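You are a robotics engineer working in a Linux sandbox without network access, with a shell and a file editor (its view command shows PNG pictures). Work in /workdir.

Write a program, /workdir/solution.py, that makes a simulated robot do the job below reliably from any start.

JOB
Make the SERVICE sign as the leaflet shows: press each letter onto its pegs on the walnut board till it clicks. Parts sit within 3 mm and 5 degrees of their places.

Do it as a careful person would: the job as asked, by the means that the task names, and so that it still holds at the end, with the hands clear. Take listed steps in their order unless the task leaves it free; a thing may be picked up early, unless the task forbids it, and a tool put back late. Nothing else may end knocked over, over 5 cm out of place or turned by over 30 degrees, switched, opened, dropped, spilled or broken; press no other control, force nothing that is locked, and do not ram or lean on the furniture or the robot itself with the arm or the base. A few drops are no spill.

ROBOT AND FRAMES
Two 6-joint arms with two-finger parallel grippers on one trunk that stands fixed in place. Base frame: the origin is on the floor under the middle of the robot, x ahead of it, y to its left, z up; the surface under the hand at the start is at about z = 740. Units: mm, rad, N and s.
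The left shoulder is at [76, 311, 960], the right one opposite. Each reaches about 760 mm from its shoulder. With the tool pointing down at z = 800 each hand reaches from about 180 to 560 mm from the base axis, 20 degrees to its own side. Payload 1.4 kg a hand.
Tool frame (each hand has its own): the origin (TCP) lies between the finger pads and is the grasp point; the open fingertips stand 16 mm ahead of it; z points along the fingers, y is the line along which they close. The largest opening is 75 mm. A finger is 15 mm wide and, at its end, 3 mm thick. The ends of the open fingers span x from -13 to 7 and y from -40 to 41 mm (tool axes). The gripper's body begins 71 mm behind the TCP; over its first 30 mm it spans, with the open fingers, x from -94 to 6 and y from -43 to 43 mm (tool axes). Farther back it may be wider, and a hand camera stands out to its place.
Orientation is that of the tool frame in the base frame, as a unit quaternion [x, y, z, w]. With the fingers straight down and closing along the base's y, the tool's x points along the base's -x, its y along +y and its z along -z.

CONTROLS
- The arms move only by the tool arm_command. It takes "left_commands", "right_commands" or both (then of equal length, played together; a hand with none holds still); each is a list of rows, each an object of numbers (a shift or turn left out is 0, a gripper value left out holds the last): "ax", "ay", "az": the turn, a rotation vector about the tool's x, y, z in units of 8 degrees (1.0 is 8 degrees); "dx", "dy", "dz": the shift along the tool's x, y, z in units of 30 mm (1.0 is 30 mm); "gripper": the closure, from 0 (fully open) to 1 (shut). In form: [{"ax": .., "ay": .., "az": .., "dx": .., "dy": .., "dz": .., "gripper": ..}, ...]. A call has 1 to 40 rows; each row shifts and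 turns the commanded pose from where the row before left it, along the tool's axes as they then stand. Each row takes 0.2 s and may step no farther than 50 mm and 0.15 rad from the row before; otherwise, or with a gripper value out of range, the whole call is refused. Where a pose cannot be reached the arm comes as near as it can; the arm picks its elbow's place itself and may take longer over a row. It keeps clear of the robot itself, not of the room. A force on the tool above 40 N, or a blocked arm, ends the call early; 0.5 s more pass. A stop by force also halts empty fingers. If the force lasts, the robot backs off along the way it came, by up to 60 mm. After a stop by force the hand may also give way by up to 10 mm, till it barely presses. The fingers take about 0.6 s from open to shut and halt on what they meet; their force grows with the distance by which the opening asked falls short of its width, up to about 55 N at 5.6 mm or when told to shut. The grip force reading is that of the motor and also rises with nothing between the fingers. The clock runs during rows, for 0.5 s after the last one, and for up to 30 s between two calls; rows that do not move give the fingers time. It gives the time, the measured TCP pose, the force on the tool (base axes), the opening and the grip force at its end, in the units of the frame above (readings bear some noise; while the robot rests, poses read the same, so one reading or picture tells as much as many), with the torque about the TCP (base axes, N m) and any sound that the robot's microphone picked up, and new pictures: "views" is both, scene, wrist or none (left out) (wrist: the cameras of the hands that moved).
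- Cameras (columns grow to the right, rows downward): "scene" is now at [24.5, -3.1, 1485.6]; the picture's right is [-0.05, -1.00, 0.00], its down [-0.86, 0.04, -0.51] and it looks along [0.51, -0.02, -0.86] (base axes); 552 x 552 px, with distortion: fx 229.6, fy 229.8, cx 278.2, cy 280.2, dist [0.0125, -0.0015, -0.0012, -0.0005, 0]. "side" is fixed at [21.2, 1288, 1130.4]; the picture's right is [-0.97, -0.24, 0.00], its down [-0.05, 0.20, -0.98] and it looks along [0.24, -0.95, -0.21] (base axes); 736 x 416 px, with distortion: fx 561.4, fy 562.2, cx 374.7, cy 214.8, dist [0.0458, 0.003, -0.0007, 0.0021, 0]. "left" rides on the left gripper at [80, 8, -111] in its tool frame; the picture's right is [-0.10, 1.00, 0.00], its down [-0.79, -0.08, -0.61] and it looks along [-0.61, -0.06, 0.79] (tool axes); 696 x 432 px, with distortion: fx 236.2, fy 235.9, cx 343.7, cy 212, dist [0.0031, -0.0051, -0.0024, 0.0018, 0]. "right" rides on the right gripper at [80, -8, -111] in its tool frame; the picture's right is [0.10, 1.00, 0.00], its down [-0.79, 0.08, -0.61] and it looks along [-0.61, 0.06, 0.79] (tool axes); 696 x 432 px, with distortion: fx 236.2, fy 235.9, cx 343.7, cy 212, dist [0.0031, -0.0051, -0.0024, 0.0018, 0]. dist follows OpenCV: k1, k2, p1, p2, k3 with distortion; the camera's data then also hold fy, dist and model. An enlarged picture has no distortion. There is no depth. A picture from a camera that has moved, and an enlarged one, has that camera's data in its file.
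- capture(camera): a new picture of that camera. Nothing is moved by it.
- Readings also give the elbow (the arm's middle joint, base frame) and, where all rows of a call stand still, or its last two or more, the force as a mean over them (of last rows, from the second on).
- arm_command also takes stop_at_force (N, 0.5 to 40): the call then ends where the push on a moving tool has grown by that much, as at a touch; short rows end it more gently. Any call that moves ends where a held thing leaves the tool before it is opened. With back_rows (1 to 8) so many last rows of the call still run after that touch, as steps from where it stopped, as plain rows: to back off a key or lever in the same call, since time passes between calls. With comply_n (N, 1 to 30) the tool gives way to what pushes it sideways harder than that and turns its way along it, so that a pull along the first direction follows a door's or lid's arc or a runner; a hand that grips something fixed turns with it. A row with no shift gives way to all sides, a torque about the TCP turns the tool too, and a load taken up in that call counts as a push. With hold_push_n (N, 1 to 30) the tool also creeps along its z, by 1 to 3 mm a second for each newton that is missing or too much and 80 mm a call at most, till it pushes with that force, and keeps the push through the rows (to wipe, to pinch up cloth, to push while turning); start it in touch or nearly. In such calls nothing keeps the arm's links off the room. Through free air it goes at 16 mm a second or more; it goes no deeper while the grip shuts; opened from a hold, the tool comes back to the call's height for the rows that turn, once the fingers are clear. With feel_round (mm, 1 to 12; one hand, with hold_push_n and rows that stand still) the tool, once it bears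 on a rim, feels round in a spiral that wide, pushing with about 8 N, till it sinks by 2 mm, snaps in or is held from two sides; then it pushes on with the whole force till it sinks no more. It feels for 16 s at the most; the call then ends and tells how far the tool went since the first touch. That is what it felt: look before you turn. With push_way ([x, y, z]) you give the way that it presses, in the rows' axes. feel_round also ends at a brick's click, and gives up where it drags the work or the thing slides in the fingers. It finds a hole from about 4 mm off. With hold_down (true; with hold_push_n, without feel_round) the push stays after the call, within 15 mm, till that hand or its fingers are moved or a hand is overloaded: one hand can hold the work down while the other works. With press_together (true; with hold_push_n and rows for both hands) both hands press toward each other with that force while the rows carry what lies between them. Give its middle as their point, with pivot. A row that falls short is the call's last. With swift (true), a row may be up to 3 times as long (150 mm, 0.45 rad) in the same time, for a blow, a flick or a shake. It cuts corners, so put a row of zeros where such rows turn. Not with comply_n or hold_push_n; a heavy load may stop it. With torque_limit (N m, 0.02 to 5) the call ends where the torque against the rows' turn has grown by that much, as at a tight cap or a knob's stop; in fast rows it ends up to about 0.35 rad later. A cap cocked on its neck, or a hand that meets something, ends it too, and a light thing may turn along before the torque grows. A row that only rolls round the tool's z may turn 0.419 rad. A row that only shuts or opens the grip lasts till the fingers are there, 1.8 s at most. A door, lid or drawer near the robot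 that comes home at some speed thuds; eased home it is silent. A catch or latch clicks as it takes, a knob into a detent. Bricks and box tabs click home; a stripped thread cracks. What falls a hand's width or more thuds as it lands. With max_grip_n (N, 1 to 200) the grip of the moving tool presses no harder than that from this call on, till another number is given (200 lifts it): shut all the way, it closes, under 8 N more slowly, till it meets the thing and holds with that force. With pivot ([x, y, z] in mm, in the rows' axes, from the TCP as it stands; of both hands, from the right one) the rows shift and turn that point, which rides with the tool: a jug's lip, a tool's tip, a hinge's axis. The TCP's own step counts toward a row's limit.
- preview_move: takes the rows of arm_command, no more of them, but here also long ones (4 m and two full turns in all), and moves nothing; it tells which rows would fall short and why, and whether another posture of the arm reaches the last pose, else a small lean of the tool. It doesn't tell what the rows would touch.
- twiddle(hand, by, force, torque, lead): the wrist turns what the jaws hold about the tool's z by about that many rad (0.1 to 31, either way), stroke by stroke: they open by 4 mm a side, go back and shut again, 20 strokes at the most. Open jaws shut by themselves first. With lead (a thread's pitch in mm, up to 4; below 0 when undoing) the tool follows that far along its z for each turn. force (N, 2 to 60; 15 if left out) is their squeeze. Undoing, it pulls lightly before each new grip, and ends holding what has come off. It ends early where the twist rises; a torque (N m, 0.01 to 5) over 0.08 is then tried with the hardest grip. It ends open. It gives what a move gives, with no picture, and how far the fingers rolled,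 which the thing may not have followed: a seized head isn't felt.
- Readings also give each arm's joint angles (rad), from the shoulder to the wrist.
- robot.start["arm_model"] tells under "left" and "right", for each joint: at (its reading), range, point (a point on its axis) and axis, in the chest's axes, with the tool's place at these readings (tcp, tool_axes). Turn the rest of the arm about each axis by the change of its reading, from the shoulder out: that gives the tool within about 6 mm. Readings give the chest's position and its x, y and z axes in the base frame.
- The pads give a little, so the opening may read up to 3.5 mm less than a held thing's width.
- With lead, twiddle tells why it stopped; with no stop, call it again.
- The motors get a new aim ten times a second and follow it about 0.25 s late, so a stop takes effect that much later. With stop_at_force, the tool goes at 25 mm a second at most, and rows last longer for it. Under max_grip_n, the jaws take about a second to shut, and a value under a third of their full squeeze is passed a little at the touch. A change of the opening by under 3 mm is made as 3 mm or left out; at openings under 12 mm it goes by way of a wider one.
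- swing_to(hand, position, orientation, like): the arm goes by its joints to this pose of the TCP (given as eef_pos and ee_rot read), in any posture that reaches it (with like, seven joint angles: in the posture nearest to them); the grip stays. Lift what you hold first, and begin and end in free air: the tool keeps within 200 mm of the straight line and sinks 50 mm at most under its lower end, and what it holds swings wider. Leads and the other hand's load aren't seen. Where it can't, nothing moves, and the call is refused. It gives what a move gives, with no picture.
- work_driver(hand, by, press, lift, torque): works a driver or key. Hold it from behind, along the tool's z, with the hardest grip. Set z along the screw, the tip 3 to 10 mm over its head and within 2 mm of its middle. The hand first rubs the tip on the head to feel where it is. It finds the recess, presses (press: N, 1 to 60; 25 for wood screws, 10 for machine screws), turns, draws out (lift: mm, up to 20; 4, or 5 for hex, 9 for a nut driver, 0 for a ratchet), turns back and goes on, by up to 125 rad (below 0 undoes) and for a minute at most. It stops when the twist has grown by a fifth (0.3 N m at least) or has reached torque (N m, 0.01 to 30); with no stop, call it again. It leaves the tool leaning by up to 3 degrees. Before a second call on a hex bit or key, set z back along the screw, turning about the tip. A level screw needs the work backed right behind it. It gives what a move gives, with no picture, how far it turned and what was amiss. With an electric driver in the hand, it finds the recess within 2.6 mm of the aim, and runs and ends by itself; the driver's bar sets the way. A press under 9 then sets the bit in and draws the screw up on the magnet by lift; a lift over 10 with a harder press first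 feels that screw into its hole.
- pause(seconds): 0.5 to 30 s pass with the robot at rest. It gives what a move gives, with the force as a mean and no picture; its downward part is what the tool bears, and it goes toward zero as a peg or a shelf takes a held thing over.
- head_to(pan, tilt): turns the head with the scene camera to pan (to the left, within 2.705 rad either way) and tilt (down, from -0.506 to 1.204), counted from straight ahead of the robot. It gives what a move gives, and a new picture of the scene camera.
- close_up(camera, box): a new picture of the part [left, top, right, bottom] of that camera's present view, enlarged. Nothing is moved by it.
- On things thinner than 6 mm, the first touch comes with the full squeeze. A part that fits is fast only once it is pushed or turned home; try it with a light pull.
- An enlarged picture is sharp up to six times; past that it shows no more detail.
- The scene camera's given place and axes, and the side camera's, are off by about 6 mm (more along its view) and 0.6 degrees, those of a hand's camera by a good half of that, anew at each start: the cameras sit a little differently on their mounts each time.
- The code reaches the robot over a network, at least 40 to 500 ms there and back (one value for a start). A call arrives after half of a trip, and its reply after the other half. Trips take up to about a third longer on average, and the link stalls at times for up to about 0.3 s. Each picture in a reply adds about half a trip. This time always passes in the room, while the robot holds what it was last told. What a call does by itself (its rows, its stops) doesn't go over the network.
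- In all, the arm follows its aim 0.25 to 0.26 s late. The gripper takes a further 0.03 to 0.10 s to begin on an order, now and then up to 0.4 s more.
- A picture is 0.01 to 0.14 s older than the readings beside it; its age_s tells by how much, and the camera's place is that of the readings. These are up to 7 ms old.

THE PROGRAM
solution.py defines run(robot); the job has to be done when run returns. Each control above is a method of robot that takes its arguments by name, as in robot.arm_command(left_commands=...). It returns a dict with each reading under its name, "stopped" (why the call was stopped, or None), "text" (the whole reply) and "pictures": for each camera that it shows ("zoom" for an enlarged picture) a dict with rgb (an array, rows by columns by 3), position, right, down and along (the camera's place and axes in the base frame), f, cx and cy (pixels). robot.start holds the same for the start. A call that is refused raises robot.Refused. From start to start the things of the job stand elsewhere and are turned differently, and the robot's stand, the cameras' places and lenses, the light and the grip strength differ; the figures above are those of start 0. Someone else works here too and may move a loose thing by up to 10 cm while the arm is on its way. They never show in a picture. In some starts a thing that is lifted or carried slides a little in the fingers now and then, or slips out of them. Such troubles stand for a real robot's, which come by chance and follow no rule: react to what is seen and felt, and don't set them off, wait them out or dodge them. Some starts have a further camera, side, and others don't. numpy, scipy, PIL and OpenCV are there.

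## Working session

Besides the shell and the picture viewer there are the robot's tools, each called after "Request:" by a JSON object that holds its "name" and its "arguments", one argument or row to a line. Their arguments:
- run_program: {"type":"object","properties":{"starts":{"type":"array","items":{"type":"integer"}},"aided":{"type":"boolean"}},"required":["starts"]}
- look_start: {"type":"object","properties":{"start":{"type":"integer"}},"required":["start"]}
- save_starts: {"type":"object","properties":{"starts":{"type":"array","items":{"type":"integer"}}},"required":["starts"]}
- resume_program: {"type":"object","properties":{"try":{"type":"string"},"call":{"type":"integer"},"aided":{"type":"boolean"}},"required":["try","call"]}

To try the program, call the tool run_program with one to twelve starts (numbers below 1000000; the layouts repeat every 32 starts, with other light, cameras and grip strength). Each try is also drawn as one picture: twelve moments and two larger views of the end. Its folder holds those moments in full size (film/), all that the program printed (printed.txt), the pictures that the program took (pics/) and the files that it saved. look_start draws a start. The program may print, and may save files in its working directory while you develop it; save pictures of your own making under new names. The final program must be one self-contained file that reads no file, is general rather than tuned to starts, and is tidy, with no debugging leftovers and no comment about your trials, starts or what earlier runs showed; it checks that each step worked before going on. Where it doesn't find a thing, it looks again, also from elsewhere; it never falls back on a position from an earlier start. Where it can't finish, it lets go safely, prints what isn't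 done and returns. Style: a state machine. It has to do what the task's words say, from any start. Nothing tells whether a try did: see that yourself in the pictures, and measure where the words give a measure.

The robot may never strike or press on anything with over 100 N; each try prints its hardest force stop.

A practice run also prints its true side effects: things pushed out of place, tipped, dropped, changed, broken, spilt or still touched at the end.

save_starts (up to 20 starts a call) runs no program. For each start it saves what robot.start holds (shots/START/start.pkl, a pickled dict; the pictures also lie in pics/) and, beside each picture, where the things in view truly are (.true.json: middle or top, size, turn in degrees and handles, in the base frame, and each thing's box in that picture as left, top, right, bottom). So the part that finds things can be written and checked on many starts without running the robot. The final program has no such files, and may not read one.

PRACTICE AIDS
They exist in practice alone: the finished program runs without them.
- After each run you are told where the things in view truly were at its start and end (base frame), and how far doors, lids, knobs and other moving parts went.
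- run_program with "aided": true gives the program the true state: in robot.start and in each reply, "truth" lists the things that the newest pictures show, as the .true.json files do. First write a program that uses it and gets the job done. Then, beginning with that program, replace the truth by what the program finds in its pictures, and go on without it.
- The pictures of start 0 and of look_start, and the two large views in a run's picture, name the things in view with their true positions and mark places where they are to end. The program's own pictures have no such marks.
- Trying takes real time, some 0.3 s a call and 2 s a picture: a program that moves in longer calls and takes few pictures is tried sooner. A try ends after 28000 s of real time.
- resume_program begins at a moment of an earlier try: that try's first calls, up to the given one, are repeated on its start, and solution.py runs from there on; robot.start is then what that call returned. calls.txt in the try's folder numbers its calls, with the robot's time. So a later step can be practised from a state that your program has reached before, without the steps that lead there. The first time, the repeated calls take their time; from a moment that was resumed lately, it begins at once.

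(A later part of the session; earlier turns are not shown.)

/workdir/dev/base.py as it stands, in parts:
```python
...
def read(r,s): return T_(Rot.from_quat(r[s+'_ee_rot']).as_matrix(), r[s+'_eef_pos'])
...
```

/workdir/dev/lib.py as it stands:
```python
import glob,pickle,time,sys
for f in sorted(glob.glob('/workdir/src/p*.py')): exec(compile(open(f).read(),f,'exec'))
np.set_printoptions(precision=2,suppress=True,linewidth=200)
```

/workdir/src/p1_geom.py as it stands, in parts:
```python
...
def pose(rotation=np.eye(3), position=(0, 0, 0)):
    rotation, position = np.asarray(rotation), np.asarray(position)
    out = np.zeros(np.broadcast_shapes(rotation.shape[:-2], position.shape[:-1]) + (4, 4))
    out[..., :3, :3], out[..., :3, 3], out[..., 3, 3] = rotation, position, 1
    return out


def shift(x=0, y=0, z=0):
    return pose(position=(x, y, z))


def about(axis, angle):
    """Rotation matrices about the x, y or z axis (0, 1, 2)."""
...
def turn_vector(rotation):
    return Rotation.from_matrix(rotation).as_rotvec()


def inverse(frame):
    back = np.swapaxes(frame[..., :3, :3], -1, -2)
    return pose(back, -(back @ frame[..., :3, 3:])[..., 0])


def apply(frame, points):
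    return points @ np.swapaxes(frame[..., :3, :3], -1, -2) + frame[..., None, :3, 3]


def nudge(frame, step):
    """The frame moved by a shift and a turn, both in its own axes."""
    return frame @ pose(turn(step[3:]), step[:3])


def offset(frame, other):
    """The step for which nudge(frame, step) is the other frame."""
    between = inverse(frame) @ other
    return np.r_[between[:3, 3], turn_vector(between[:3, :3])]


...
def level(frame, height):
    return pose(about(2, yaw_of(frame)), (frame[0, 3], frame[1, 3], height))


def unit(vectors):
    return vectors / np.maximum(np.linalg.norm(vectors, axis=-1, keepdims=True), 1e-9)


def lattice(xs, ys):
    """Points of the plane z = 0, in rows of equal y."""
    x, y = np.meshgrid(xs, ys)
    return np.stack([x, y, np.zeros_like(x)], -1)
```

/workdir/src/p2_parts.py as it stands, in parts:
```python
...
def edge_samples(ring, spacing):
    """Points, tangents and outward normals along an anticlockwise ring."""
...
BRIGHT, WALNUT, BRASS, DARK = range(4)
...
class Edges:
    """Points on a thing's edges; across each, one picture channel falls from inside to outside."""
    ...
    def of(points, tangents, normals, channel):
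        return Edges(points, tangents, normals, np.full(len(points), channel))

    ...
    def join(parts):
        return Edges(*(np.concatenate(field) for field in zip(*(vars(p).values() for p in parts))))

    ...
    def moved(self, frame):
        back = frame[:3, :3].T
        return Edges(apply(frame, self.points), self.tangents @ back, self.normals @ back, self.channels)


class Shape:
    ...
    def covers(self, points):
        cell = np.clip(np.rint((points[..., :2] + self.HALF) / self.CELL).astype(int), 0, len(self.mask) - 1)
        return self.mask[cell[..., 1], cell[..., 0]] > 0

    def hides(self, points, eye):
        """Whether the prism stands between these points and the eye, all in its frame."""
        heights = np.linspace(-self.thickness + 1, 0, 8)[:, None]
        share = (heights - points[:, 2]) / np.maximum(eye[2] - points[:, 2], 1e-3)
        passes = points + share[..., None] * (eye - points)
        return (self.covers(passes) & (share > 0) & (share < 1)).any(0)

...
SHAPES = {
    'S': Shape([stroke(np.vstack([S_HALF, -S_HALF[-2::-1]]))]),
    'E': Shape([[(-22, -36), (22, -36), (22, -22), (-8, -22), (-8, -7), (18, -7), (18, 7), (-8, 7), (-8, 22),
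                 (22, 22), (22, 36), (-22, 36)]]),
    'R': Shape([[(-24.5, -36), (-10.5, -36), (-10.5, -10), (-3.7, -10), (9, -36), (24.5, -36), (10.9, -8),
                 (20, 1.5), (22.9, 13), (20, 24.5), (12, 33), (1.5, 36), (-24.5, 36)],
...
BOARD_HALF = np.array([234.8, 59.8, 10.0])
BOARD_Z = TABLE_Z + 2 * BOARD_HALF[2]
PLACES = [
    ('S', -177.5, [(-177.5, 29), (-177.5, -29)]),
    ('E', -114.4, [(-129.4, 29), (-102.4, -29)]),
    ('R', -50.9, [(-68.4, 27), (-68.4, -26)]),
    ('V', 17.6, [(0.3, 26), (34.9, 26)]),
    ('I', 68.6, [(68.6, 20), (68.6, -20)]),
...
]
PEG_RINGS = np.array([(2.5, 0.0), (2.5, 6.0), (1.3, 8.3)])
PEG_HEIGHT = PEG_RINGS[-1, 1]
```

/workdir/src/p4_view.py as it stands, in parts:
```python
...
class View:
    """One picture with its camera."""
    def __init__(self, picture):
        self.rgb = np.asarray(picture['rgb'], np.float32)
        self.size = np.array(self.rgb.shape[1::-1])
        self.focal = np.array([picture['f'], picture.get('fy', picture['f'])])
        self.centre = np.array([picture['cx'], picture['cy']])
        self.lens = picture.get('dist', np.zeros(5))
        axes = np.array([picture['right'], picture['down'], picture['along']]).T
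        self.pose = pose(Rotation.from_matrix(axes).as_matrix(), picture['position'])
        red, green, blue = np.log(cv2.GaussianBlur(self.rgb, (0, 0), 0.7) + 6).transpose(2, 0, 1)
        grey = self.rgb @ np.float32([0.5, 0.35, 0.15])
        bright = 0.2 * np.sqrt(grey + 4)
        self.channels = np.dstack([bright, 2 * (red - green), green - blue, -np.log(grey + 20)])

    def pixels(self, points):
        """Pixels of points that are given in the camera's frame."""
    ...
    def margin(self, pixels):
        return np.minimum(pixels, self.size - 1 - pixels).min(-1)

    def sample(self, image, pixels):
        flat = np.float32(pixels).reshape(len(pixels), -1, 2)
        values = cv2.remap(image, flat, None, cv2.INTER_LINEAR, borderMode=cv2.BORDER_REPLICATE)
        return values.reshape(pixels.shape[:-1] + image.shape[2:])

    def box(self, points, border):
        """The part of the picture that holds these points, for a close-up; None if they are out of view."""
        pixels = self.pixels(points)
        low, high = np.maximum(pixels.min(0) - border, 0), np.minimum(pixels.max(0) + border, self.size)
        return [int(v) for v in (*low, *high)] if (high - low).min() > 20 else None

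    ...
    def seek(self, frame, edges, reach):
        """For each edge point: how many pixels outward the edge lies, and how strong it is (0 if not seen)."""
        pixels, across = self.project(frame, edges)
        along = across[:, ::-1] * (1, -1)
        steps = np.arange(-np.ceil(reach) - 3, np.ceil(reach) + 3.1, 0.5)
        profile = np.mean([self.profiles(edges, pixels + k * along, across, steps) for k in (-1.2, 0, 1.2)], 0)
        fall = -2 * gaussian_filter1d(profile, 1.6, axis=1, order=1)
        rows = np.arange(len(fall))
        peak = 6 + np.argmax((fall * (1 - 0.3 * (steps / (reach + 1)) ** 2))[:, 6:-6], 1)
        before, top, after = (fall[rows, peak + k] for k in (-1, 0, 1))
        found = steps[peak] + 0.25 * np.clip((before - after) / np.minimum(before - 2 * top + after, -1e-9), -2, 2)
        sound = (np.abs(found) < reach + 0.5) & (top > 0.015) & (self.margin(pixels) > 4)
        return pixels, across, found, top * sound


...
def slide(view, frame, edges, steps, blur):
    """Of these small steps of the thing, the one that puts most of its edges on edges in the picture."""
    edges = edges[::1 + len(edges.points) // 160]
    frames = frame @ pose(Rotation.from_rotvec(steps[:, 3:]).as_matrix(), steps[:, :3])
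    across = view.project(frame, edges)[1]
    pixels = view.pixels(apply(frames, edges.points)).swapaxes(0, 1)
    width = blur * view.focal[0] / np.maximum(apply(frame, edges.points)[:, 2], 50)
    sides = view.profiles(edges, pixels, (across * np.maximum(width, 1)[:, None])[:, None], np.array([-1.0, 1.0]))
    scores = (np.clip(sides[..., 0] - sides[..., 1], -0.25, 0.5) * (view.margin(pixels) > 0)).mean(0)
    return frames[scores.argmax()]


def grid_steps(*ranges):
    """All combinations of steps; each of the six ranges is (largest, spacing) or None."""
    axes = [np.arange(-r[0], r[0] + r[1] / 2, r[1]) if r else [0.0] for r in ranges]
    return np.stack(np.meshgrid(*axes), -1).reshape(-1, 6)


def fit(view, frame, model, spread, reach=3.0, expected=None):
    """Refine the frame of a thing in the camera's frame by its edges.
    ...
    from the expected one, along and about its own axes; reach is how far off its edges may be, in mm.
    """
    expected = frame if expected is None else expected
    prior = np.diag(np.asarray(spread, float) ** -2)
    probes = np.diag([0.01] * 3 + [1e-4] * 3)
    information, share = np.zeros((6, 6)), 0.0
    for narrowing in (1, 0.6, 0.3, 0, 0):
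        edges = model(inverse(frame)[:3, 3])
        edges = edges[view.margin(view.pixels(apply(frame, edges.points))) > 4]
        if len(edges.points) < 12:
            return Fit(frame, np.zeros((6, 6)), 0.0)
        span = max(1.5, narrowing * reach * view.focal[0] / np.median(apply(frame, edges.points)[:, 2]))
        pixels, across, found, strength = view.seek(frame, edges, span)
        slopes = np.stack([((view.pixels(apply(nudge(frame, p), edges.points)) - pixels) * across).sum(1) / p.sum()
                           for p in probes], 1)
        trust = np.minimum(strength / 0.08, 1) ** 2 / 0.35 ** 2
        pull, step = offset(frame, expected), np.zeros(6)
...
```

View /workdir/view/a.png

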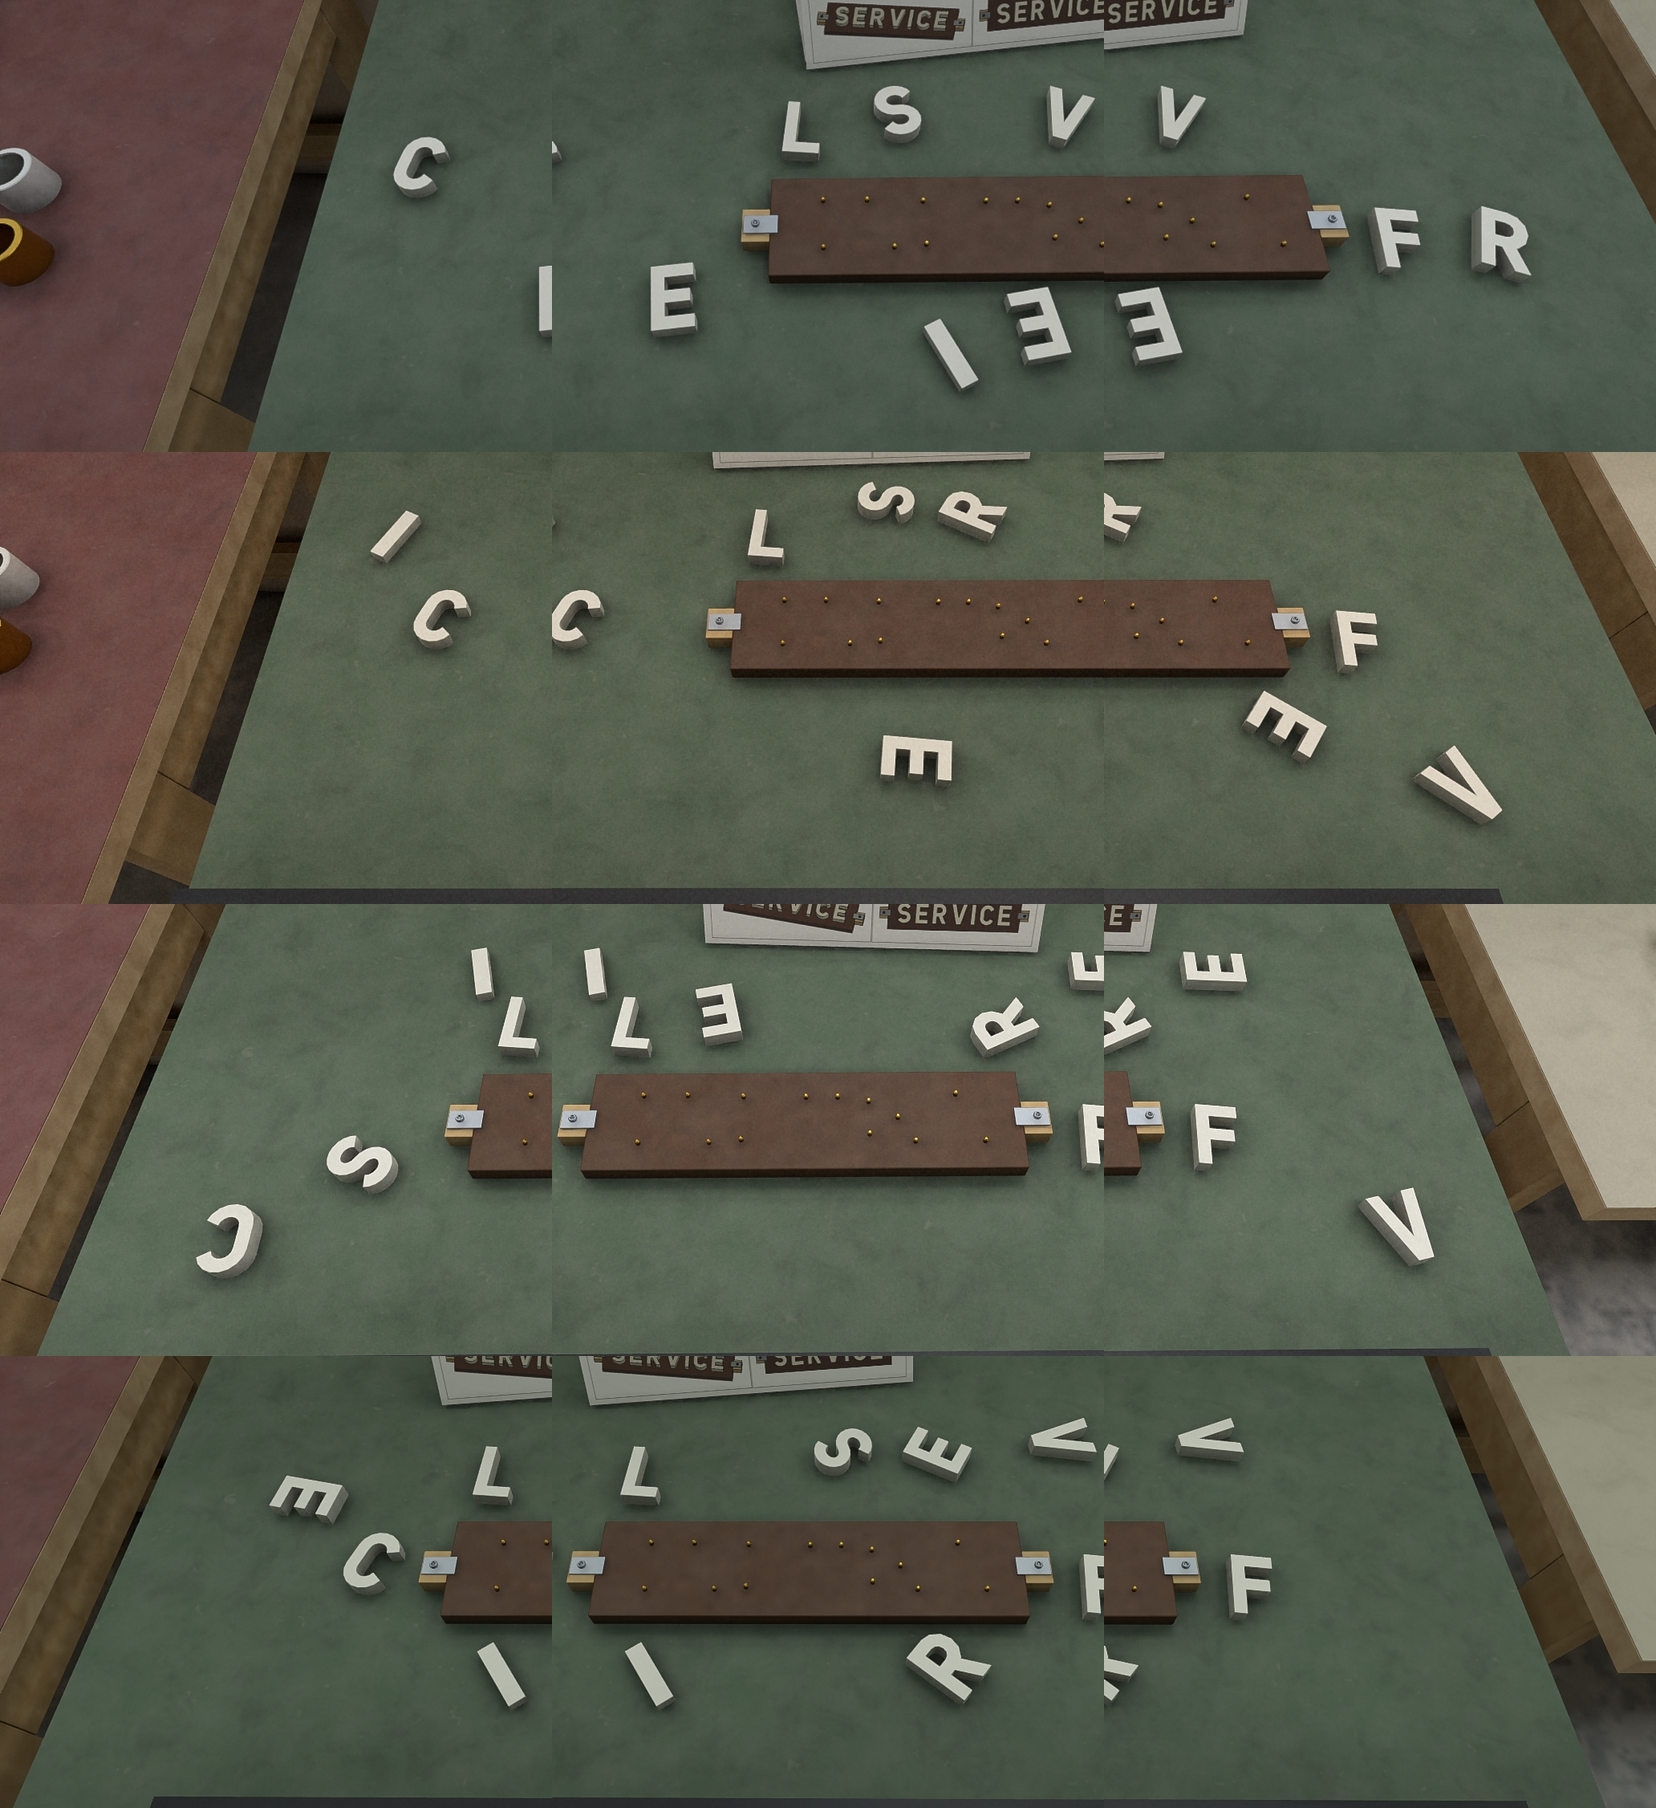

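```bash
cd /workdir; python3 - <<'E'
import re
p='src/p4_view.py'; s=open(p).read()
s=s.replace('''        self.channels = np.dstack([bright, 2 * (red - green), green - blue, -np.log(grey + 20)])
''','''        self.channels = np.dstack([bright, 2 * (red - green), green - blue, -np.log(grey + 20)])
        self.hidden = np.zeros(grey.shape, np.float32)
''')
s=s.replace('''    def box(self''','''    def hide(self, corners):
        """Ignore from now on what lies behind this convex body, given in the camera's frame."""
        hull = cv2.convexHull(np.int32(self.pixels(corners)))
        cv2.fillConvexPoly(self.hidden, hull, 1)
        cv2.polylines(self.hidden, [hull], True, 1, 7)

    def shows(self, pixels):
        return (self.margin(pixels) > 4) & (self.sample(self.hidden, pixels) < 0.5)

    def box(self''')
s=s.replace("(top > 0.015) & (self.margin(pixels) > 4)","(top > 0.015)")
s=s.replace("edges = edges[view.margin(view.pixels(apply(frame, edges.points))) > 4]","edges = edges[view.shows(view.pixels(apply(frame, edges.points)))]")
s=s.replace("* (view.margin(pixels) > 0)).mean(0)","* view.shows(pixels)).mean(0)")
open(p,'w').write(s)
E
cat > src/p5_find.py <<'E'
# ---------------------------------------------------------------- finding things

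def seat(index):
    """Frame of a letter that is home, in the board's frame."""
    kind, middle, _ = PLACES[index]
    return shift(middle, 0, SHAPES[kind].thickness)


def peg_edges(pegs, eye):
    """Points on the outlines of pegs as seen from the eye."""
    feet = np.c_[pegs, np.zeros(len(pegs))]
    ray = unit(feet + (0, 0, PEG_HEIGHT / 2) - eye)[:, None]
    side = unit(np.cross(ray, (0, 0, 1)))
    angles = radians([0, 0, 40, 90, 140, 180, 180, 230, 270, 310])[:, None]
    normals = np.cos(angles) * side + np.sin(angles) * np.cross(side, ray)
    outward = unit(normals * (1, 1, 0))[:, :, None]
    rings = outward * PEG_RINGS[:, :1] + PEG_RINGS[:, 1:] * (0, 0, 1)
    outermost = (rings * normals[:, :, None]).sum(-1).argmax(-1)
    points = np.take_along_axis(rings, outermost[..., None, None], 2)[:, :, 0]
    points[:, [0, 1, 5, 6]] = outward[:, [0, 1, 5, 6], 0] * PEG_RINGS[0, 0] + np.outer([1.5, 4.5] * 2, (0, 0, 1))
    parts = points + feet[:, None], np.cross(normals, ray), normals
    return Edges.of(*(part.reshape(-1, 3) for part in parts), BRASS)


def board_model(filled):
    """The edges of the board, its bare pegs and the letters at the places that are filled."""
    x, y = BOARD_HALF[:2]
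    points, tangents, normals = edge_samples(np.array([(-x, -y), (x, -y), (x, y), (-x, y)]), 4.0)
    rim = Edges.of(points, tangents, normals, WALNUT)[np.abs(points[:, 1]) > 28]
    pegs = np.array([peg for i, place in enumerate(PLACES) if i not in filled for peg in place[2]])

    def model(eye):
        facing = (unit(eye - rim.points) * rim.normals).sum(1)
        wall = rim[facing > 0.15]
        parts = [rim[facing < -0.02], Edges.of(wall.points, wall.tangents, wall.normals, BRIGHT)]
        edges = Edges.join(parts + [peg_edges(pegs, eye)] if len(pegs) else parts)
        for i in filled:
            back, shape = inverse(seat(i)), SHAPES[PLACES[i][0]]
            edges = edges[~shape.hides(apply(back, edges.points), apply(back, eye[None])[0])]
        return Edges.join([edges] + [SHAPES[PLACES[i][0]].rim.moved(seat(i)) for i in filled])
    return model


class Chart:
    """Pictures laid flat on a level plane: rows run along the base's y, columns along its x."""
    CELL = 2.0

    def __init__(self, views, low, high, height):
        self.low, self.height, self.views = np.array(low, float), height, views
        self.points = lattice(*(np.arange(a, b, self.CELL) for a, b in zip(low, high))) + (0, 0, height)
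        self.channels = np.zeros(self.points.shape[:2] + (4,), np.float32)
        self.source = np.zeros(self.points.shape[:2], int)
        best = np.zeros(self.points.shape[:2])
        for index, view in enumerate(views):
            local = apply(inverse(view.pose), self.points)
            pixels = view.pixels(local)
            quality = np.minimum(view.margin(pixels), 60) * view.focal[0] * (local[..., 2] > 20) * view.shows(pixels)
            better = quality > best
            self.channels[better] = view.sample(view.channels, pixels)[better]
            self.source[better], best[better] = index, quality[better]
        self.seen = best > 0

    def cell(self, point):
        """Row and column of a point."""
        index = np.rint((np.asarray(point)[..., :2] - self.low) / self.CELL).astype(int)
        return tuple(np.moveaxis(np.clip(index[..., ::-1], 0, np.array(self.seen.shape) - 1), -1, 0))

    def patches(self, mask):
        """The base-frame points of each connected patch of a mask, largest first."""
        count, labels, stats, _ = cv2.connectedComponentsWithStats(np.uint8(mask & self.seen))
        order = 1 + np.argsort(-stats[1:, cv2.CC_STAT_AREA])
        return [self.points[labels == i][:, :2] for i in order[:8]]

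    def strokes(self):
        """How much each cell stands out as part of something bright and narrow, from 0 to 1."""
        light = -self.channels[..., DARK]
        light = np.where(self.seen, light, np.median(light[self.seen]))
        ground = cv2.morphologyEx(cv2.medianBlur(light, 5), cv2.MORPH_OPEN, disc(22 / self.CELL))
        return np.clip((light - cv2.blur(ground, (15, 15)) - 0.25) / 0.7, 0, 1) * self.seen


def disc(radius):
    return cv2.getStructuringElement(cv2.MORPH_ELLIPSE, (2 * int(radius) + 1,) * 2)


def standardised(rows):
    return unit(rows - rows.mean(-1, keepdims=True))


class Stencils:
    """Every shape at every turn, to be laid over a chart."""
    HALF, PLAY = 25, 10

    def __init__(self):
        steps = np.arange(-self.HALF, self.HALF + 1) * Chart.CELL
        grid = lattice(steps, steps)
        self.inside = np.linalg.norm(grid, axis=-1) <= steps[-1]
        self.points = grid[self.inside]
        self.kinds, self.yaws = list(SHAPES), radians(np.arange(0, 360, 6))
        turned = grid @ about(2, self.yaws)[:, None]
        masks = [[cv2.GaussianBlur(np.float32(m), (0, 0), 0.8)[self.inside] for m in SHAPES[kind].covers(turned)]
                 for kind in self.kinds]
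        self.masks = standardised(np.array(masks))

    def match(self, strokes, row, column):
        """Near this cell, the best (score, kind, yaw, row, column) of each kind, best first."""
        size = self.HALF + self.PLAY
        patch = cv2.getRectSubPix(strokes, (2 * size + 1,) * 2, (float(column), float(row)))
        windows = np.lib.stride_tricks.sliding_window_view(patch, self.inside.shape)[..., self.inside]
        scores = self.masks @ standardised(windows.reshape(-1, len(self.points))).T
        found = []
        for kind, table in zip(self.kinds, scores):
            yaw, i, j = np.unravel_index(table.argmax(), (len(self.yaws),) + windows.shape[:2])
            found.append((table.max(), kind, self.yaws[yaw], row + i - self.PLAY, column + j - self.PLAY))
        return sorted(found, reverse=True)

    def likeness(self, view, frame, kind):
        """Correlation of the picture with the shape's face at this frame in the camera's frame."""
        pixels = view.pixels(apply(frame, self.points))
        shown = view.shows(pixels)
        light = view.sample(view.channels, pixels)[shown, BRIGHT]
        face = SHAPES[kind].covers(self.points)[shown]
        if face.sum() < 40:
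            return 0.0
        top = np.median(light[face])
        return standardised(np.clip(light, 0.75 * top, top)) @ standardised(face * 1.0)


STENCILS = Stencils()


@dataclass(eq=False)
class Letter:
    kind: str
    frame: np.ndarray
    holes: int = 0  # for a lying I: its holes are towards +x (1) or -x (-1) of its frame, or not known (0)

    @property
    def shape(self):
        return SHAPES[self.kind]

    @property
    def middle(self):
        return self.frame[:3, 3]


def find_letters(chart, spread):
    """The letters that a chart shows, in the base frame; spread is how far off their height and tilt may be."""
    strokes = np.float32(chart.strokes())
    density = cv2.GaussianBlur(strokes, (0, 0), 16 / chart.CELL)
    peaks = (density == cv2.dilate(density, disc(8))) & (density > 0.08)
    found = []
    for row, column in np.argwhere(peaks):
        guesses = STENCILS.match(strokes, row, column)
        for score, kind, yaw, i, j in guesses[:3]:
            if score < max(0.62, guesses[0][0] - 0.12):
                break
            cell = chart.cell(chart.low + chart.CELL * np.array([j, i]))
            view, point = chart.views[chart.source[cell]], chart.points[cell]
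            ray = point - view.pose[:3, 3]
            point = point + ray / ray[2] * (SHAPES[kind].thickness - 19)
            guess = inverse(view.pose) @ pose(about(2, yaw), point)
            result = fit(view, guess, SHAPES[kind].edges, spread, 4.0)
            likeness = STENCILS.likeness(view, result.frame, kind)
            if result.share > 0.6 and likeness > 0.7:
                found.append((likeness + 0.3 * result.share, Letter(kind, view.pose @ result.frame)))
    letters = []
    for score, letter in sorted(found, key=lambda pair: -pair[0]):
        if all(np.linalg.norm((letter.middle - other.middle)[:2]) > 32 for other in letters):
            letter.score = score
            letters.append(letter)
    return letters


def find_board(chart):
    """Rough frame of the board: the reddish oblong of its size. None if there is none."""
    redness = cv2.medianBlur(chart.channels[..., WALNUT].copy(), 5)
    mask = np.uint8(redness > np.median(redness[chart.seen]) + 0.45)
    mask = cv2.morphologyEx(cv2.morphologyEx(mask, cv2.MORPH_CLOSE, disc(6)), cv2.MORPH_OPEN, disc(14))
    for patch in chart.patches(mask > 0):
        middle, sizes, angle = cv2.minAreaRect(np.float32(patch))
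        if abs(max(sizes) - 2 * BOARD_HALF[0]) < 80 and abs(min(sizes) - 2 * BOARD_HALF[1]) < 40:
            yaw = radians(angle + 90 * (sizes[1] > sizes[0])) % np.pi - np.pi
            return pose(about(2, yaw), (*middle, BOARD_Z))
    return None


E
cat > /tmp/a.py <<'E'
exec(open('dev/lib.py').read())
import json
for i in range(12):
    t0=time.time()
    P=pickle.load(open(f'runs/012_start{i}/survey.pkl','rb')); V=[View(p) for p in P]
    ch=Chart(V,(150,-700),(850,700),759)
    B=find_board(ch)
    v=V[2]; model=board_model([]); G=inverse(v.pose)@B
    T=slide(v,G,model(inverse(G)[:3,3]),grid_steps((30,2),(16,2),None,None,None,(.02,.01)),2)
    f=fit(v,T,model,(10,10,8,.01,.01,.05),4)
    Bw=v.pose@f.frame; C=level(Bw,BOARD_Z)@inverse(Bw)
    print(i,'board',Bw[:3,3],np.degrees(turn_vector(Bw[:3,:3]@about(2,np.pi/2))),round(f.share,2),np.sqrt(np.diag(np.linalg.inv(f.information)))*[1,1,1,57,57,57])
    for v in V: v.pose=C@v.pose
    ch=Chart(V,(150,-700),(850,700),759)
    L=find_letters(ch,(8,8,1.5,.01,.01,.2))
    tr=[json.load(open(f)) for f in glob.glob(f'shots/{i}/pics/*.true.json')]
    tr=np.array([t['centre'] for a in tr for t in a['things']])
    print('   ',' '.join(f"{l.kind}:{l.score:.2f}({np.linalg.norm(tr[:,:2]-l.middle[:2],axis=1).min():.0f})" for l in L),round(time.time()-t0,1))
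cv2.imwrite('view/a.png',np.uint8(ch.strokes()*255).T[::-1,::-1])
E
python3 /tmp/a.py
```

```text
0 board [433.31 -72.16 762.93] [0.1  0.26 0.2 ] 0.82 [0.09 0.2  0.35 0.07 0.1  0.06]
    S:1.28(3) V:1.27(2) R:1.27(2) L:1.26(2) C:1.24(4) E:1.22(3) F:1.22(2) E:1.22(3) lying I:1.17(5) 0.8
1 board [ 425.52 -169.59  750.61] [-0.19  1.33  0.56] 0.8 [0.1  0.27 0.48 0.09 0.14 0.08]
    S:1.28(9) lying I:1.28(8) R:1.27(5) V:1.26(7) C:1.26(13) L:1.25(10) F:1.22(5) E:1.21(11) E:1.20(7) 0.8
2 board [436.97 -17.5  754.6 ] [ 0.23  0.32 -0.41] 0.83 [0.08 0.14 0.25 0.06 0.08 0.04]
    lying I:1.29(6) S:1.28(7) V:1.28(2) R:1.27(3) L:1.26(6) C:1.26(7) F:1.22(4) E:1.21(4) E:1.20(6) 0.7
3 board [479.2   19.55 758.12] [-0.55  0.83  0.03] 0.82 [0.08 0.17 0.26 0.06 0.08 0.05]
    S:1.28(13) V:1.27(11) R:1.27(10) L:1.26(11) C:1.26(12) lying I:1.26(12) F:1.22(10) E:1.22(12) E:1.21(11) 0.8
4 board [ 488.42 -124.    762.2 ] [-0.14  0.26 -0.05] 0.79 [0.09 0.26 0.41 0.07 0.12 0.08]
    lying I:1.28(8) S:1.28(7) R:1.27(7) L:1.27(7) V:1.26(5) C:1.26(8) F:1.22(6) E:1.21(6) E:1.20(7) 0.7
5 board [ 475.95 -108.42  771.44] [0.55 0.46 0.05] 0.83 [0.08 0.23 0.37 0.07 0.11 0.07]
    lying I:1.28(13) S:1.28(13) R:1.27(13) V:1.26(15) L:1.25(14) C:1.25(12) E:1.20(14) F:1.20(14) E:1.19(13) 0.7
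6 board [436.5  -15.22 763.31] [-0.18  0.12  0.06] 0.84 [0.08 0.15 0.26 0.06 0.08 0.05]
    lying I:1.28(6) S:1.28(6) V:1.27(6) C:1.26(6) R:1.26(7) L:1.26(95) E:1.21(7) F:1.21(7) E:1.21(6) 0.7
7 board [434.15  26.97 753.34] [0.12 0.52 0.57] 0.84 [0.08 0.14 0.25 0.06 0.08 0.05]
    S:1.28(5) V:1.27(6) R:1.27(4) L:1.27(96) C:1.27(8) lying I:1.25(2) E:1.22(6) F:1.22(5) E:1.21(1) 0.7
8 board [ 438.02 -128.76  760.48] [0.08 0.83 0.17] 0.82 [0.08 0.24 0.41 0.08 0.12 0.07]
    S:1.28(10) lying I:1.27(10) V:1.27(9) R:1.27(11) C:1.26(12) L:1.26(10) E:1.22(11) F:1.22(10) E:1.19(11) 0.7
9 board [426.7  -69.95 757.06] [ 0.08  1.09 -0.28] 0.83 [0.08 0.19 0.34 0.07 0.1  0.06]
    lying I:1.28(4) S:1.28(5) V:1.27(9) C:1.26(5) L:1.26(5) R:1.26(7) E:1.22(7) E:1.21(3) F:1.21(8) 0.7
10 board [425.25  23.39 779.54] [-0.36  0.37 -0.21] 0.83 [0.08 0.14 0.24 0.06 0.07 0.04]
    lying I:1.28(10) S:1.28(11) V:1.27(12) L:1.26(10) R:1.26(10) C:1.26(12) E:1.23(11) E:1.22(11) F:1.22(11) 0.7
11 board [ 424.99 -129.8   759.78] [-0.51  1.16  0.  ] 0.81 [0.08 0.23 0.4  0.08 0.12 0.07]
    S:1.27(13) R:1.27(11) V:1.27(10) L:1.26(12) C:1.25(13) E:1.22(11) E:1.22(12) lying I:1.22(15) F:1.21(11) 0.7
```

```bash
cd /workdir; cat > /tmp/a.py <<'E'
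exec(open('dev/lib.py').read())
V,PEG,dims=pickle.load(open('ba0.pkl','rb'))
print(len(V)); out=[]
model=board_model([])
for d in V:
    v=View(d['p']); T=d['T']; f=fit(v,T,model,(10,10,8,.1,.1,.05),2)
    e=model(inverse(f.frame)[:3,3]); e=e[v.shows(v.pixels(apply(f.frame,e.points)))]
    px,ac,fo,st=v.seek(f.frame,e,2); mm=apply(f.frame,e.points)[:,2]/v.focal[0]
    s=''
    for name,m in (('far',(e.normals[:,1]>.99)&(e.channels==WALNUT)),('near',(e.normals[:,1]<-.99)&(e.channels==BRIGHT)),('end',(abs(e.normals[:,0])>.99)&(e.channels==WALNUT)),('peg',e.channels==BRASS)):
        m=m&(st>0)
        if m.sum(): s+=f' {name} {m.sum()} {np.median((fo*mm)[m]):.2f} st {np.median(st[m]):.2f}'
    print(d['i'],d['cam'],int(v.focal[0]),inverse(T)[:3,3],round(f.share,2),offset(T,f.frame)*[1,1,1,57,57,57],s)
    if v.focal[0]>400 and d['cam']!='scene':
        pg=np.array([p for pl in PLACES for p in pl[2]]); c=apply(f.frame,np.c_[pg,4+0*pg[:,0]]); u=v.pixels(c); ok=np.where(v.margin(u)>25)[0]
        if len(ok):
            j=ok[c[ok,2].argmin()]; k=c[j,2]/v.focal[0]*20
            M=np.array([[k,0,150-k*u[j,0]],[0,k,150-k*u[j,1]]]); im=cv2.warpAffine(d['p']['rgb'][...,::-1],M,(300,300),flags=cv2.INTER_CUBIC)
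            for q in px[e.channels==BRASS]@M[:,:2].T+M[:,2]: cv2.circle(im,(int(q[0]),int(q[1])),2,(255,255,0),-1)
            out.append(im)
while len(out)%5: out.append(out[0]*0)
cv2.imwrite('view/a.png',np.vstack([np.hstack(out[i:i+5]) for i in range(0,min(len(out),10),5)]))
E
python3 /tmp/a.py
```

```text
26
9 scene 1983 [ -70.78 -404.6   724.4 ] 0.73 [ 0.18  0.56 -0.76 -0.27 -0.   -0.02]  far 41 -0.00 st 0.19 near 45 0.02 st 0.13 end 16 -0.01 st 0.19 peg 60 -0.33 st 0.28
10 scene 2111 [ -70.91 -403.21  725.37] 0.72 [-0.15 -0.28  0.59 -0.41  0.06  0.05]  far 56 -0.00 st 0.19 near 52 0.01 st 0.14 peg 70 -0.25 st 0.28
11 scene 2148 [ -69.33 -403.9   724.68] 0.72 [ 0.11 -0.27  0.5  -0.34 -0.07 -0.05]  far 54 -0.01 st 0.19 near 50 -0.00 st 0.13 peg 65 -0.26 st 0.27
12 scene 738 [ -70.6  -406.5   724.03] 0.83 [ 0.05 -0.02  0.08 -0.45  0.1   0.05]  far 117 -0.00 st 0.19 near 117 0.01 st 0.28 end 32 -0.01 st 0.18 peg 137 -0.27 st 0.19
28 left 236 [ -41.82 -106.38  139.84] 0.74 [ 0.13 -0.05  0.18 -0.33  0.04  0.09]  far 117 -0.01 st 0.17 near 61 -0.00 st 0.14 end 16 0.13 st 0.15 peg 138 -0.65 st 0.26
29 left 622 [ -39.67 -106.89  140.98] 0.77 [ 0.06  0.03  0.24 -0.35 -0.04 -0.03]  far 42 0.00 st 0.18 near 17 -0.00 st 0.09 peg 44 -0.15 st 0.29
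30 left 236 [-168.47  -26.91  188.43] 0.69 [ 0.27  0.31  0.09 -0.82 -0.1  -0.  ]  far 92 -0.01 st 0.16 end 11 -1.09 st 0.02 peg 89 -0.21 st 0.21
31 left 540 [-168.42  -25.57  189.16] 0.8 [ 0.11  0.22 -0.29 -0.55 -0.03 -0.02]  far 41 0.00 st 0.20 peg 50 -0.19 st 0.28
32 left 236 [-128.75 -109.06  145.69] 0.72 [ 0.08  0.21 -0.14 -0.23  0.06  0.09]  far 117 -0.03 st 0.16 near 73 -0.00 st 0.14 end 22 0.35 st 0.14 peg 121 -0.65 st 0.25
33 left 634 [-128.85 -108.1   146.65] 0.7 [-0.01  0.02  0.17 -0.3   0.01 -0.  ]  far 44 -0.00 st 0.19 near 17 0.02 st 0.08 peg 56 -0.12 st 0.27
44 right 236 [176.94 -31.5  180.65] 0.79 [-0.04  0.37 -0.36 -0.71 -0.02 -0.04]  far 87 -0.00 st 0.16 end 12 -0.09 st 0.16 peg 83 -0.35 st 0.20
45 right 577 [176.88 -30.58 181.07] 0.74 [-0.09  0.13 -0.52 -0.06 -0.04 -0.03]  far 46 -0.00 st 0.19 end 12 0.01 st 0.18 peg 38 -0.09 st 0.21
46 right 236 [234.59 -38.86 193.2 ] 0.61 [-0.28  0.18 -0.16 -0.66 -0.04  0.01]  far 63 0.06 st 0.15 end 8 -0.31 st 0.15 peg 80 -0.14 st 0.14
47 right 518 [234.81 -37.95 193.94] 0.8 [-0.28  0.41  0.83 -1.45  0.11 -0.  ]  far 25 0.00 st 0.18 peg 42 -0.33 st 0.24
48 right 236 [ 176.29 -115.97  147.08] 0.76 [-0.    0.33 -0.48 -0.09 -0.01 -0.03]  far 101 0.00 st 0.15 near 63 0.01 st 0.12 end 15 -0.06 st 0.15 peg 70 -0.50 st 0.19
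49 right 630 [ 176.37 -114.91  147.87] 0.7 [-0.1   0.17 -0.1  -0.12  0.04  0.01]  far 31 -0.00 st 0.16 near 32 0.01 st 0.06 end 16 0.00 st 0.17 peg 31 -0.08 st 0.24
50 right 236 [ 90.34 -30.65 179.02] 0.72 [-0.15  0.19  0.7  -1.45  0.01  0.02]  far 106 -0.00 st 0.16 end 11 -0.08 st 0.15 peg 113 -0.43 st 0.19
51 right 573 [ 90.52 -30.47 179.05] 0.68 [-0.03  0.16 -0.49 -0.14 -0.09 -0.06]  far 59 -0.00 st 0.18 peg 59 -0.13 st 0.21
52 right 236 [144.42 -37.16 192.85] 0.69 [-0.32  0.38  0.86 -1.52  0.18  0.01]  far 81 -0.01 st 0.15 end 7 -3.16 st 0.16 peg 100 -0.13 st 0.16
53 right 521 [144.76 -36.43 193.02] 0.76 [-0.15  0.36  0.33 -1.32  0.    0.  ]  far 38 -0.00 st 0.17 peg 57 -0.33 st 0.22
54 right 236 [  86.62 -115.26  147.09] 0.71 [ 0.4   0.33 -0.46 -0.07  0.04 -0.  ]  far 117 -0.01 st 0.15 near 84 0.02 st 0.12 end 20 0.07 st 0.14 peg 97 -0.28 st 0.19
56 right 236 [  3.79 -28.86 178.76] 0.73 [ 0.2   0.21  0.76 -1.46  0.04  0.04]  far 117 0.01 st 0.16 end 16 0.02 st 0.14 peg 133 -0.41 st 0.20
58 right 236 [ 53.43 -39.87 191.61] 0.74 [-0.1   0.33  0.75 -1.58  0.18  0.01]  far 82 -0.00 st 0.15 end 6 -2.58 st 0.16 peg 80 -0.13 st 0.17
59 right 516 [ 53.28 -39.25 192.1 ] 0.73 [-0.21  0.33  0.31 -1.2   0.03 -0.01]  far 39 0.00 st 0.17 peg 63 -0.38 st 0.23
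60 right 236 [  -1.45 -114.59  144.55] 0.71 [ 0.09  0.07 -0.04 -0.34 -0.01  0.01]  far 117 -0.01 st 0.15 near 93 0.00 st 0.12 end 16 0.18 st 0.14 peg 110 -0.59 st 0.19
61 right 630 [  -1.29 -113.53  145.55] 0.7 [ 0.   -0.02  0.17 -0.33  0.02  0.05]  far 48 -0.01 st 0.16 near 34 0.01 st 0.07 peg 44 -0.20 st 0.24
```

View /workdir/view/a.png

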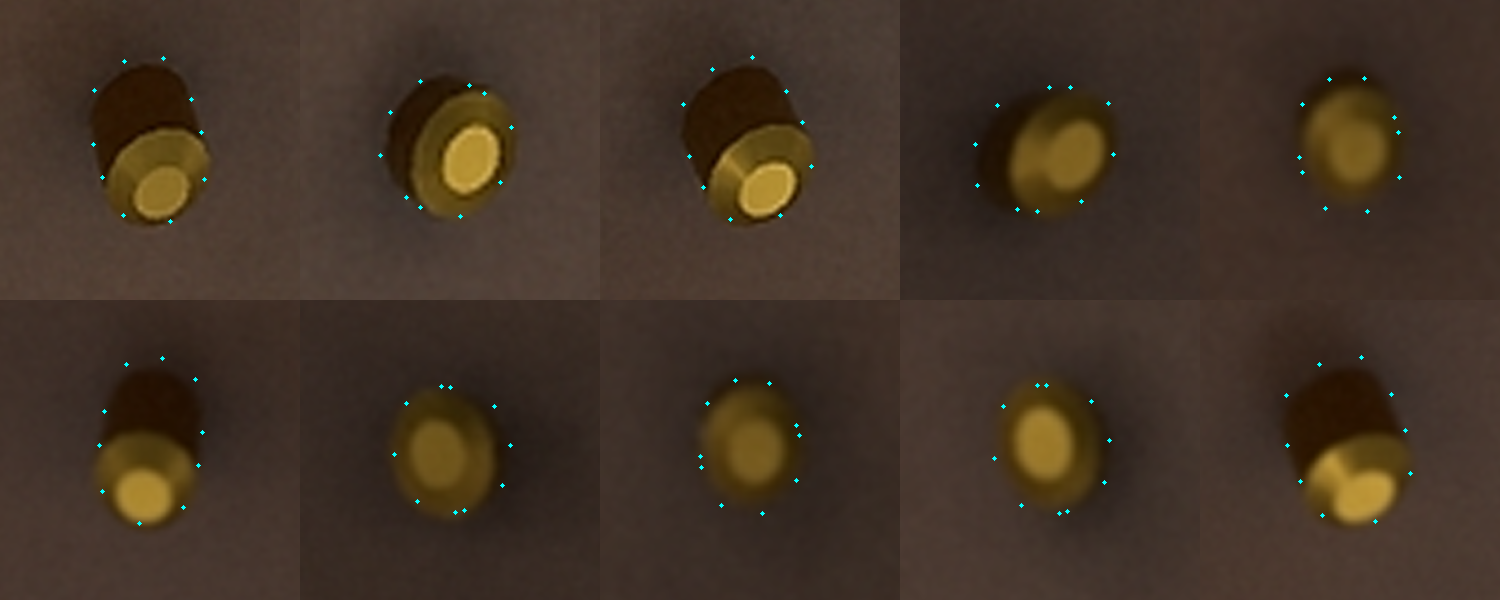

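```bash
cd /workdir; python3 - <<'E'
p='src/p4_view.py'; s=open(p).read()
s=s.replace('''        red, green, blue = np.log(cv2.GaussianBlur(self.rgb, (0, 0), 0.7) + 6).transpose(2, 0, 1)
        grey = self.rgb @ np.float32([0.5, 0.35, 0.15])
        bright = 0.2 * np.sqrt(grey + 4)
        self.channels = np.dstack([bright, 2 * (red - green), green - blue, -np.log(grey + 20)])
''','''        red, green, blue = cv2.GaussianBlur(self.rgb, (0, 0), 0.6).transpose(2, 0, 1)
        grey = self.rgb @ np.float32([0.5, 0.35, 0.15])
        self.channels = np.dstack([0.2 * np.sqrt(grey + 4), 2 * np.log((red + 6) / (green + 6)),
                                   (green - 1.2 * blue) / 60, -np.log(grey + 20)])
''')
open(p,'w').write(s)
p='src/p5_find.py'; s=open(p).read()
a=s.index('def peg_edges'); b=s.index('def board_model')
s=s[:a]+'''def peg_edges(pegs, eye):
    """Points on the outlines of the pegs' bright caps as seen from the eye."""
    feet = np.c_[pegs, np.zeros(len(pegs))]
    ray = unit(feet + (0, 0, PEG_HEIGHT) - eye)[:, None]
    side = unit(np.cross(ray, (0, 0, 1)))
    angles = radians(np.arange(15, 360, 30))[:, None]
    normals = np.cos(angles) * side + np.sin(angles) * np.cross(side, ray)
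    rings = unit(normals * (1, 1, 0))[:, :, None] * PEG_RINGS[:, :1] + PEG_RINGS[:, 1:] * (0, 0, 1)
    outermost = (rings * normals[:, :, None]).sum(-1).argmax(-1)
    points = np.take_along_axis(rings, outermost[..., None, None], 2)[:, :, 0] + feet[:, None]
    return Edges.of(*(part.reshape(-1, 3) for part in (points, np.cross(normals, ray), normals)), BRASS)


'''+s[b:]
open(p,'w').write(s)
p='src/p2_parts.py'; s=open(p).read()
s=s.replace("PEG_RINGS = np.array([(2.5, 0.0), (2.5, 6.0), (1.3, 8.3)])","PEG_RINGS = np.array([(2.5, 6.3), (1.4, 8.0)])  # radius and height of a peg's shoulder and tip")
open(p,'w').write(s)
E
cat > dev/gn.py <<'E'
def gn(res,x0,scale=.3,iters=6,nfix=0):
    x=x0.copy()
    for it in range(iters):
        r=res(x); J=np.empty((len(r),len(x)))
        for k in range(len(x)):
            y=x.copy(); y[k]+=1e-5; J[:,k]=(res(y)-r)/1e-5
        d=np.zeros(len(x))
        for k in range(8):
            w=1/(1+((r+J@d)/(scale*(1+3/(1+it*8+k))))**2); w[:nfix]=1
            A=J.T@(J*w[:,None]); d=-np.linalg.solve(A+1e-9*np.diag(np.diag(A))+1e-6*np.eye(len(x)),J.T@(w*r))
        x=x+d
    return x,res(x),np.sqrt(np.diag(np.linalg.inv(A+1e-6*np.eye(len(x)))))
E
cat > dev/board_ba2.py <<'E'
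exec(open('dev/lib.py').read()); exec(open('dev/gn.py').read())
V0,_,_=pickle.load(open('ba0.pkl','rb'))
V=[dict(v=View(d['p']),T=d['T']) for d in V0 if d['p']['f']>400]
for i in range(12):
    P=pickle.load(open(f'runs/012_start{i}/survey.pkl','rb')); W=[View(p) for p in P]
    B=find_board(Chart(W,(150,-700),(850,700),759)); v=W[2]; model=board_model([]); G=inverse(v.pose)@B
    T=slide(v,G,model(inverse(G)[:3,3]),grid_steps((30,2),(16,2),None,None,None,(.02,.01)),2)
    V.append(dict(v=v,T=fit(v,T,model,(10,10,8,.01,.01,.05),4).frame,scene=1))
pg0=np.array([p for pl in PLACES for p in pl[2]],float)
par=np.r_[PEG_RINGS.ravel(),59.8,-59.8,234.8,-234.8,0,0,pg0.ravel()]; n=len(par)
def model(par,eye):
    global PEG_RINGS
    PEG_RINGS=par[:4].reshape(2,2)
    pts,tg,nm=edge_samples(np.array([(-234.8,-59.8),(234.8,-59.8),(234.8,59.8),(-234.8,59.8)]),4.)
    rim=Edges.of(pts,tg,nm,WALNUT)[np.abs(pts[:,1])>28]
    facing=(unit(eye-rim.points)*rim.normals).sum(1); rim.channels[facing>0]=BRIGHT
    for k,(ax,sg) in enumerate(((1,1),(1,-1),(0,1),(0,-1))): rim.points[rim.normals[:,ax]*sg>.9,ax]=par[4+k]
    rim.points[:,2]=np.where(facing>0,par[8],par[9])
    return Edges.join([rim[(facing>.15)|(facing<-.02)],peg_edges(par[10:].reshape(-1,2),eye)])
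for it,reach in enumerate((3,2,1.5,1.5)):
    for d in V:
        v=d['v']; d['eye']=inverse(d['T'])[:3,3]; e=model(par,d['eye']); px,ac,fo,st=v.seek(d['T'],e,reach); ok=(st>.04)&v.shows(px)&(apply(d['T'],e.points)[:,2]>30)
        d['E']=ok,(px+ac*fo[:,None])[ok],ac[ok]
    def res(x):
        p=x[:n]; pg=p[10:].reshape(-1,2)
        R=[[30*(pg[0,1]-pg[1,1]-58),30*(pg[12,1]-pg[13,1]-58),100*(pg-pg0).mean(0)[0],100*(pg-pg0).mean(0)[1],10*(p[8]+p[9]),((pg-pg0)[:,1]*pg0[:,0]).sum()]]
        for d,s in zip(V,x[n:].reshape(-1,6)):
            ok,u,a=d['E']; R.append(((d['v'].pixels(apply(nudge(d['T'],s),model(p,d['eye']).points[ok]))-u)*a).sum(1)*(.5 if 'scene' in d else 1))
        return np.concatenate(R)
    x,r,sd=gn(res,np.r_[par,np.zeros(6*len(V))],iters=1,nfix=6); par=x[:n]
    for d,s in zip(V,x[n:].reshape(-1,6)): d['T']=nudge(d['T'],s)
    print(np.median(np.abs(r)),par[:10],sd[:10]*.2)
print(par[10:].reshape(-1,2).T)
E=np.array([np.r_[(d['v'].pose@d['T'])[:3,3],np.degrees(turn_vector((d['v'].pose@d['T'])[:3,:3]@about(2,np.pi/2)))] for d in V if 'scene' in d]); print(E.mean(0),E.std(0))
E
time python3 dev/board_ba2.py
```

```text
0.058845249905339805 [   2.39    6.21    2.15    6.91   59.72  -59.83  234.53 -235.02    0.15   -0.15] [0.   0.04 0.08 0.1  0.05 0.03 0.09 0.1  0.04 0.04]
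0.060081004536143484 [   2.38    6.16    2.03    6.99   59.74  -59.8   234.47 -234.96    0.16   -0.16] [0.   0.04 0.02 0.05 0.05 0.03 0.09 0.1  0.05 0.05]
0.05997036814737422 [   2.38    6.15    1.97    7.07   59.71  -59.8   234.46 -234.96    0.14   -0.14] [0.   0.04 0.03 0.05 0.05 0.03 0.09 0.1  0.05 0.05]
0.05988661000441335 [   2.39    6.16    1.9     7.16   59.69  -59.8   234.47 -234.97    0.1    -0.1 ] [0.   0.04 0.03 0.06 0.05 0.03 0.09 0.1  0.05 0.05]
[[-177.32 -177.24 -129.23 -102.22  -68.27  -68.24    0.28   34.84   68.49   68.47   99.48  116.99  164.14  191.13]
 [  29.01  -28.99   29.    -29.03   27.    -25.99   26.02   26.     19.97  -20.     -0.03  -28.98   29.01  -28.99]]
[443.82 -63.77 761.09  -0.16   0.43   0.01] [22.25 66.3   7.77  0.31  0.34  0.29]
real	0m13.885s
user	0m14.435s
sys	0m0.430s
```

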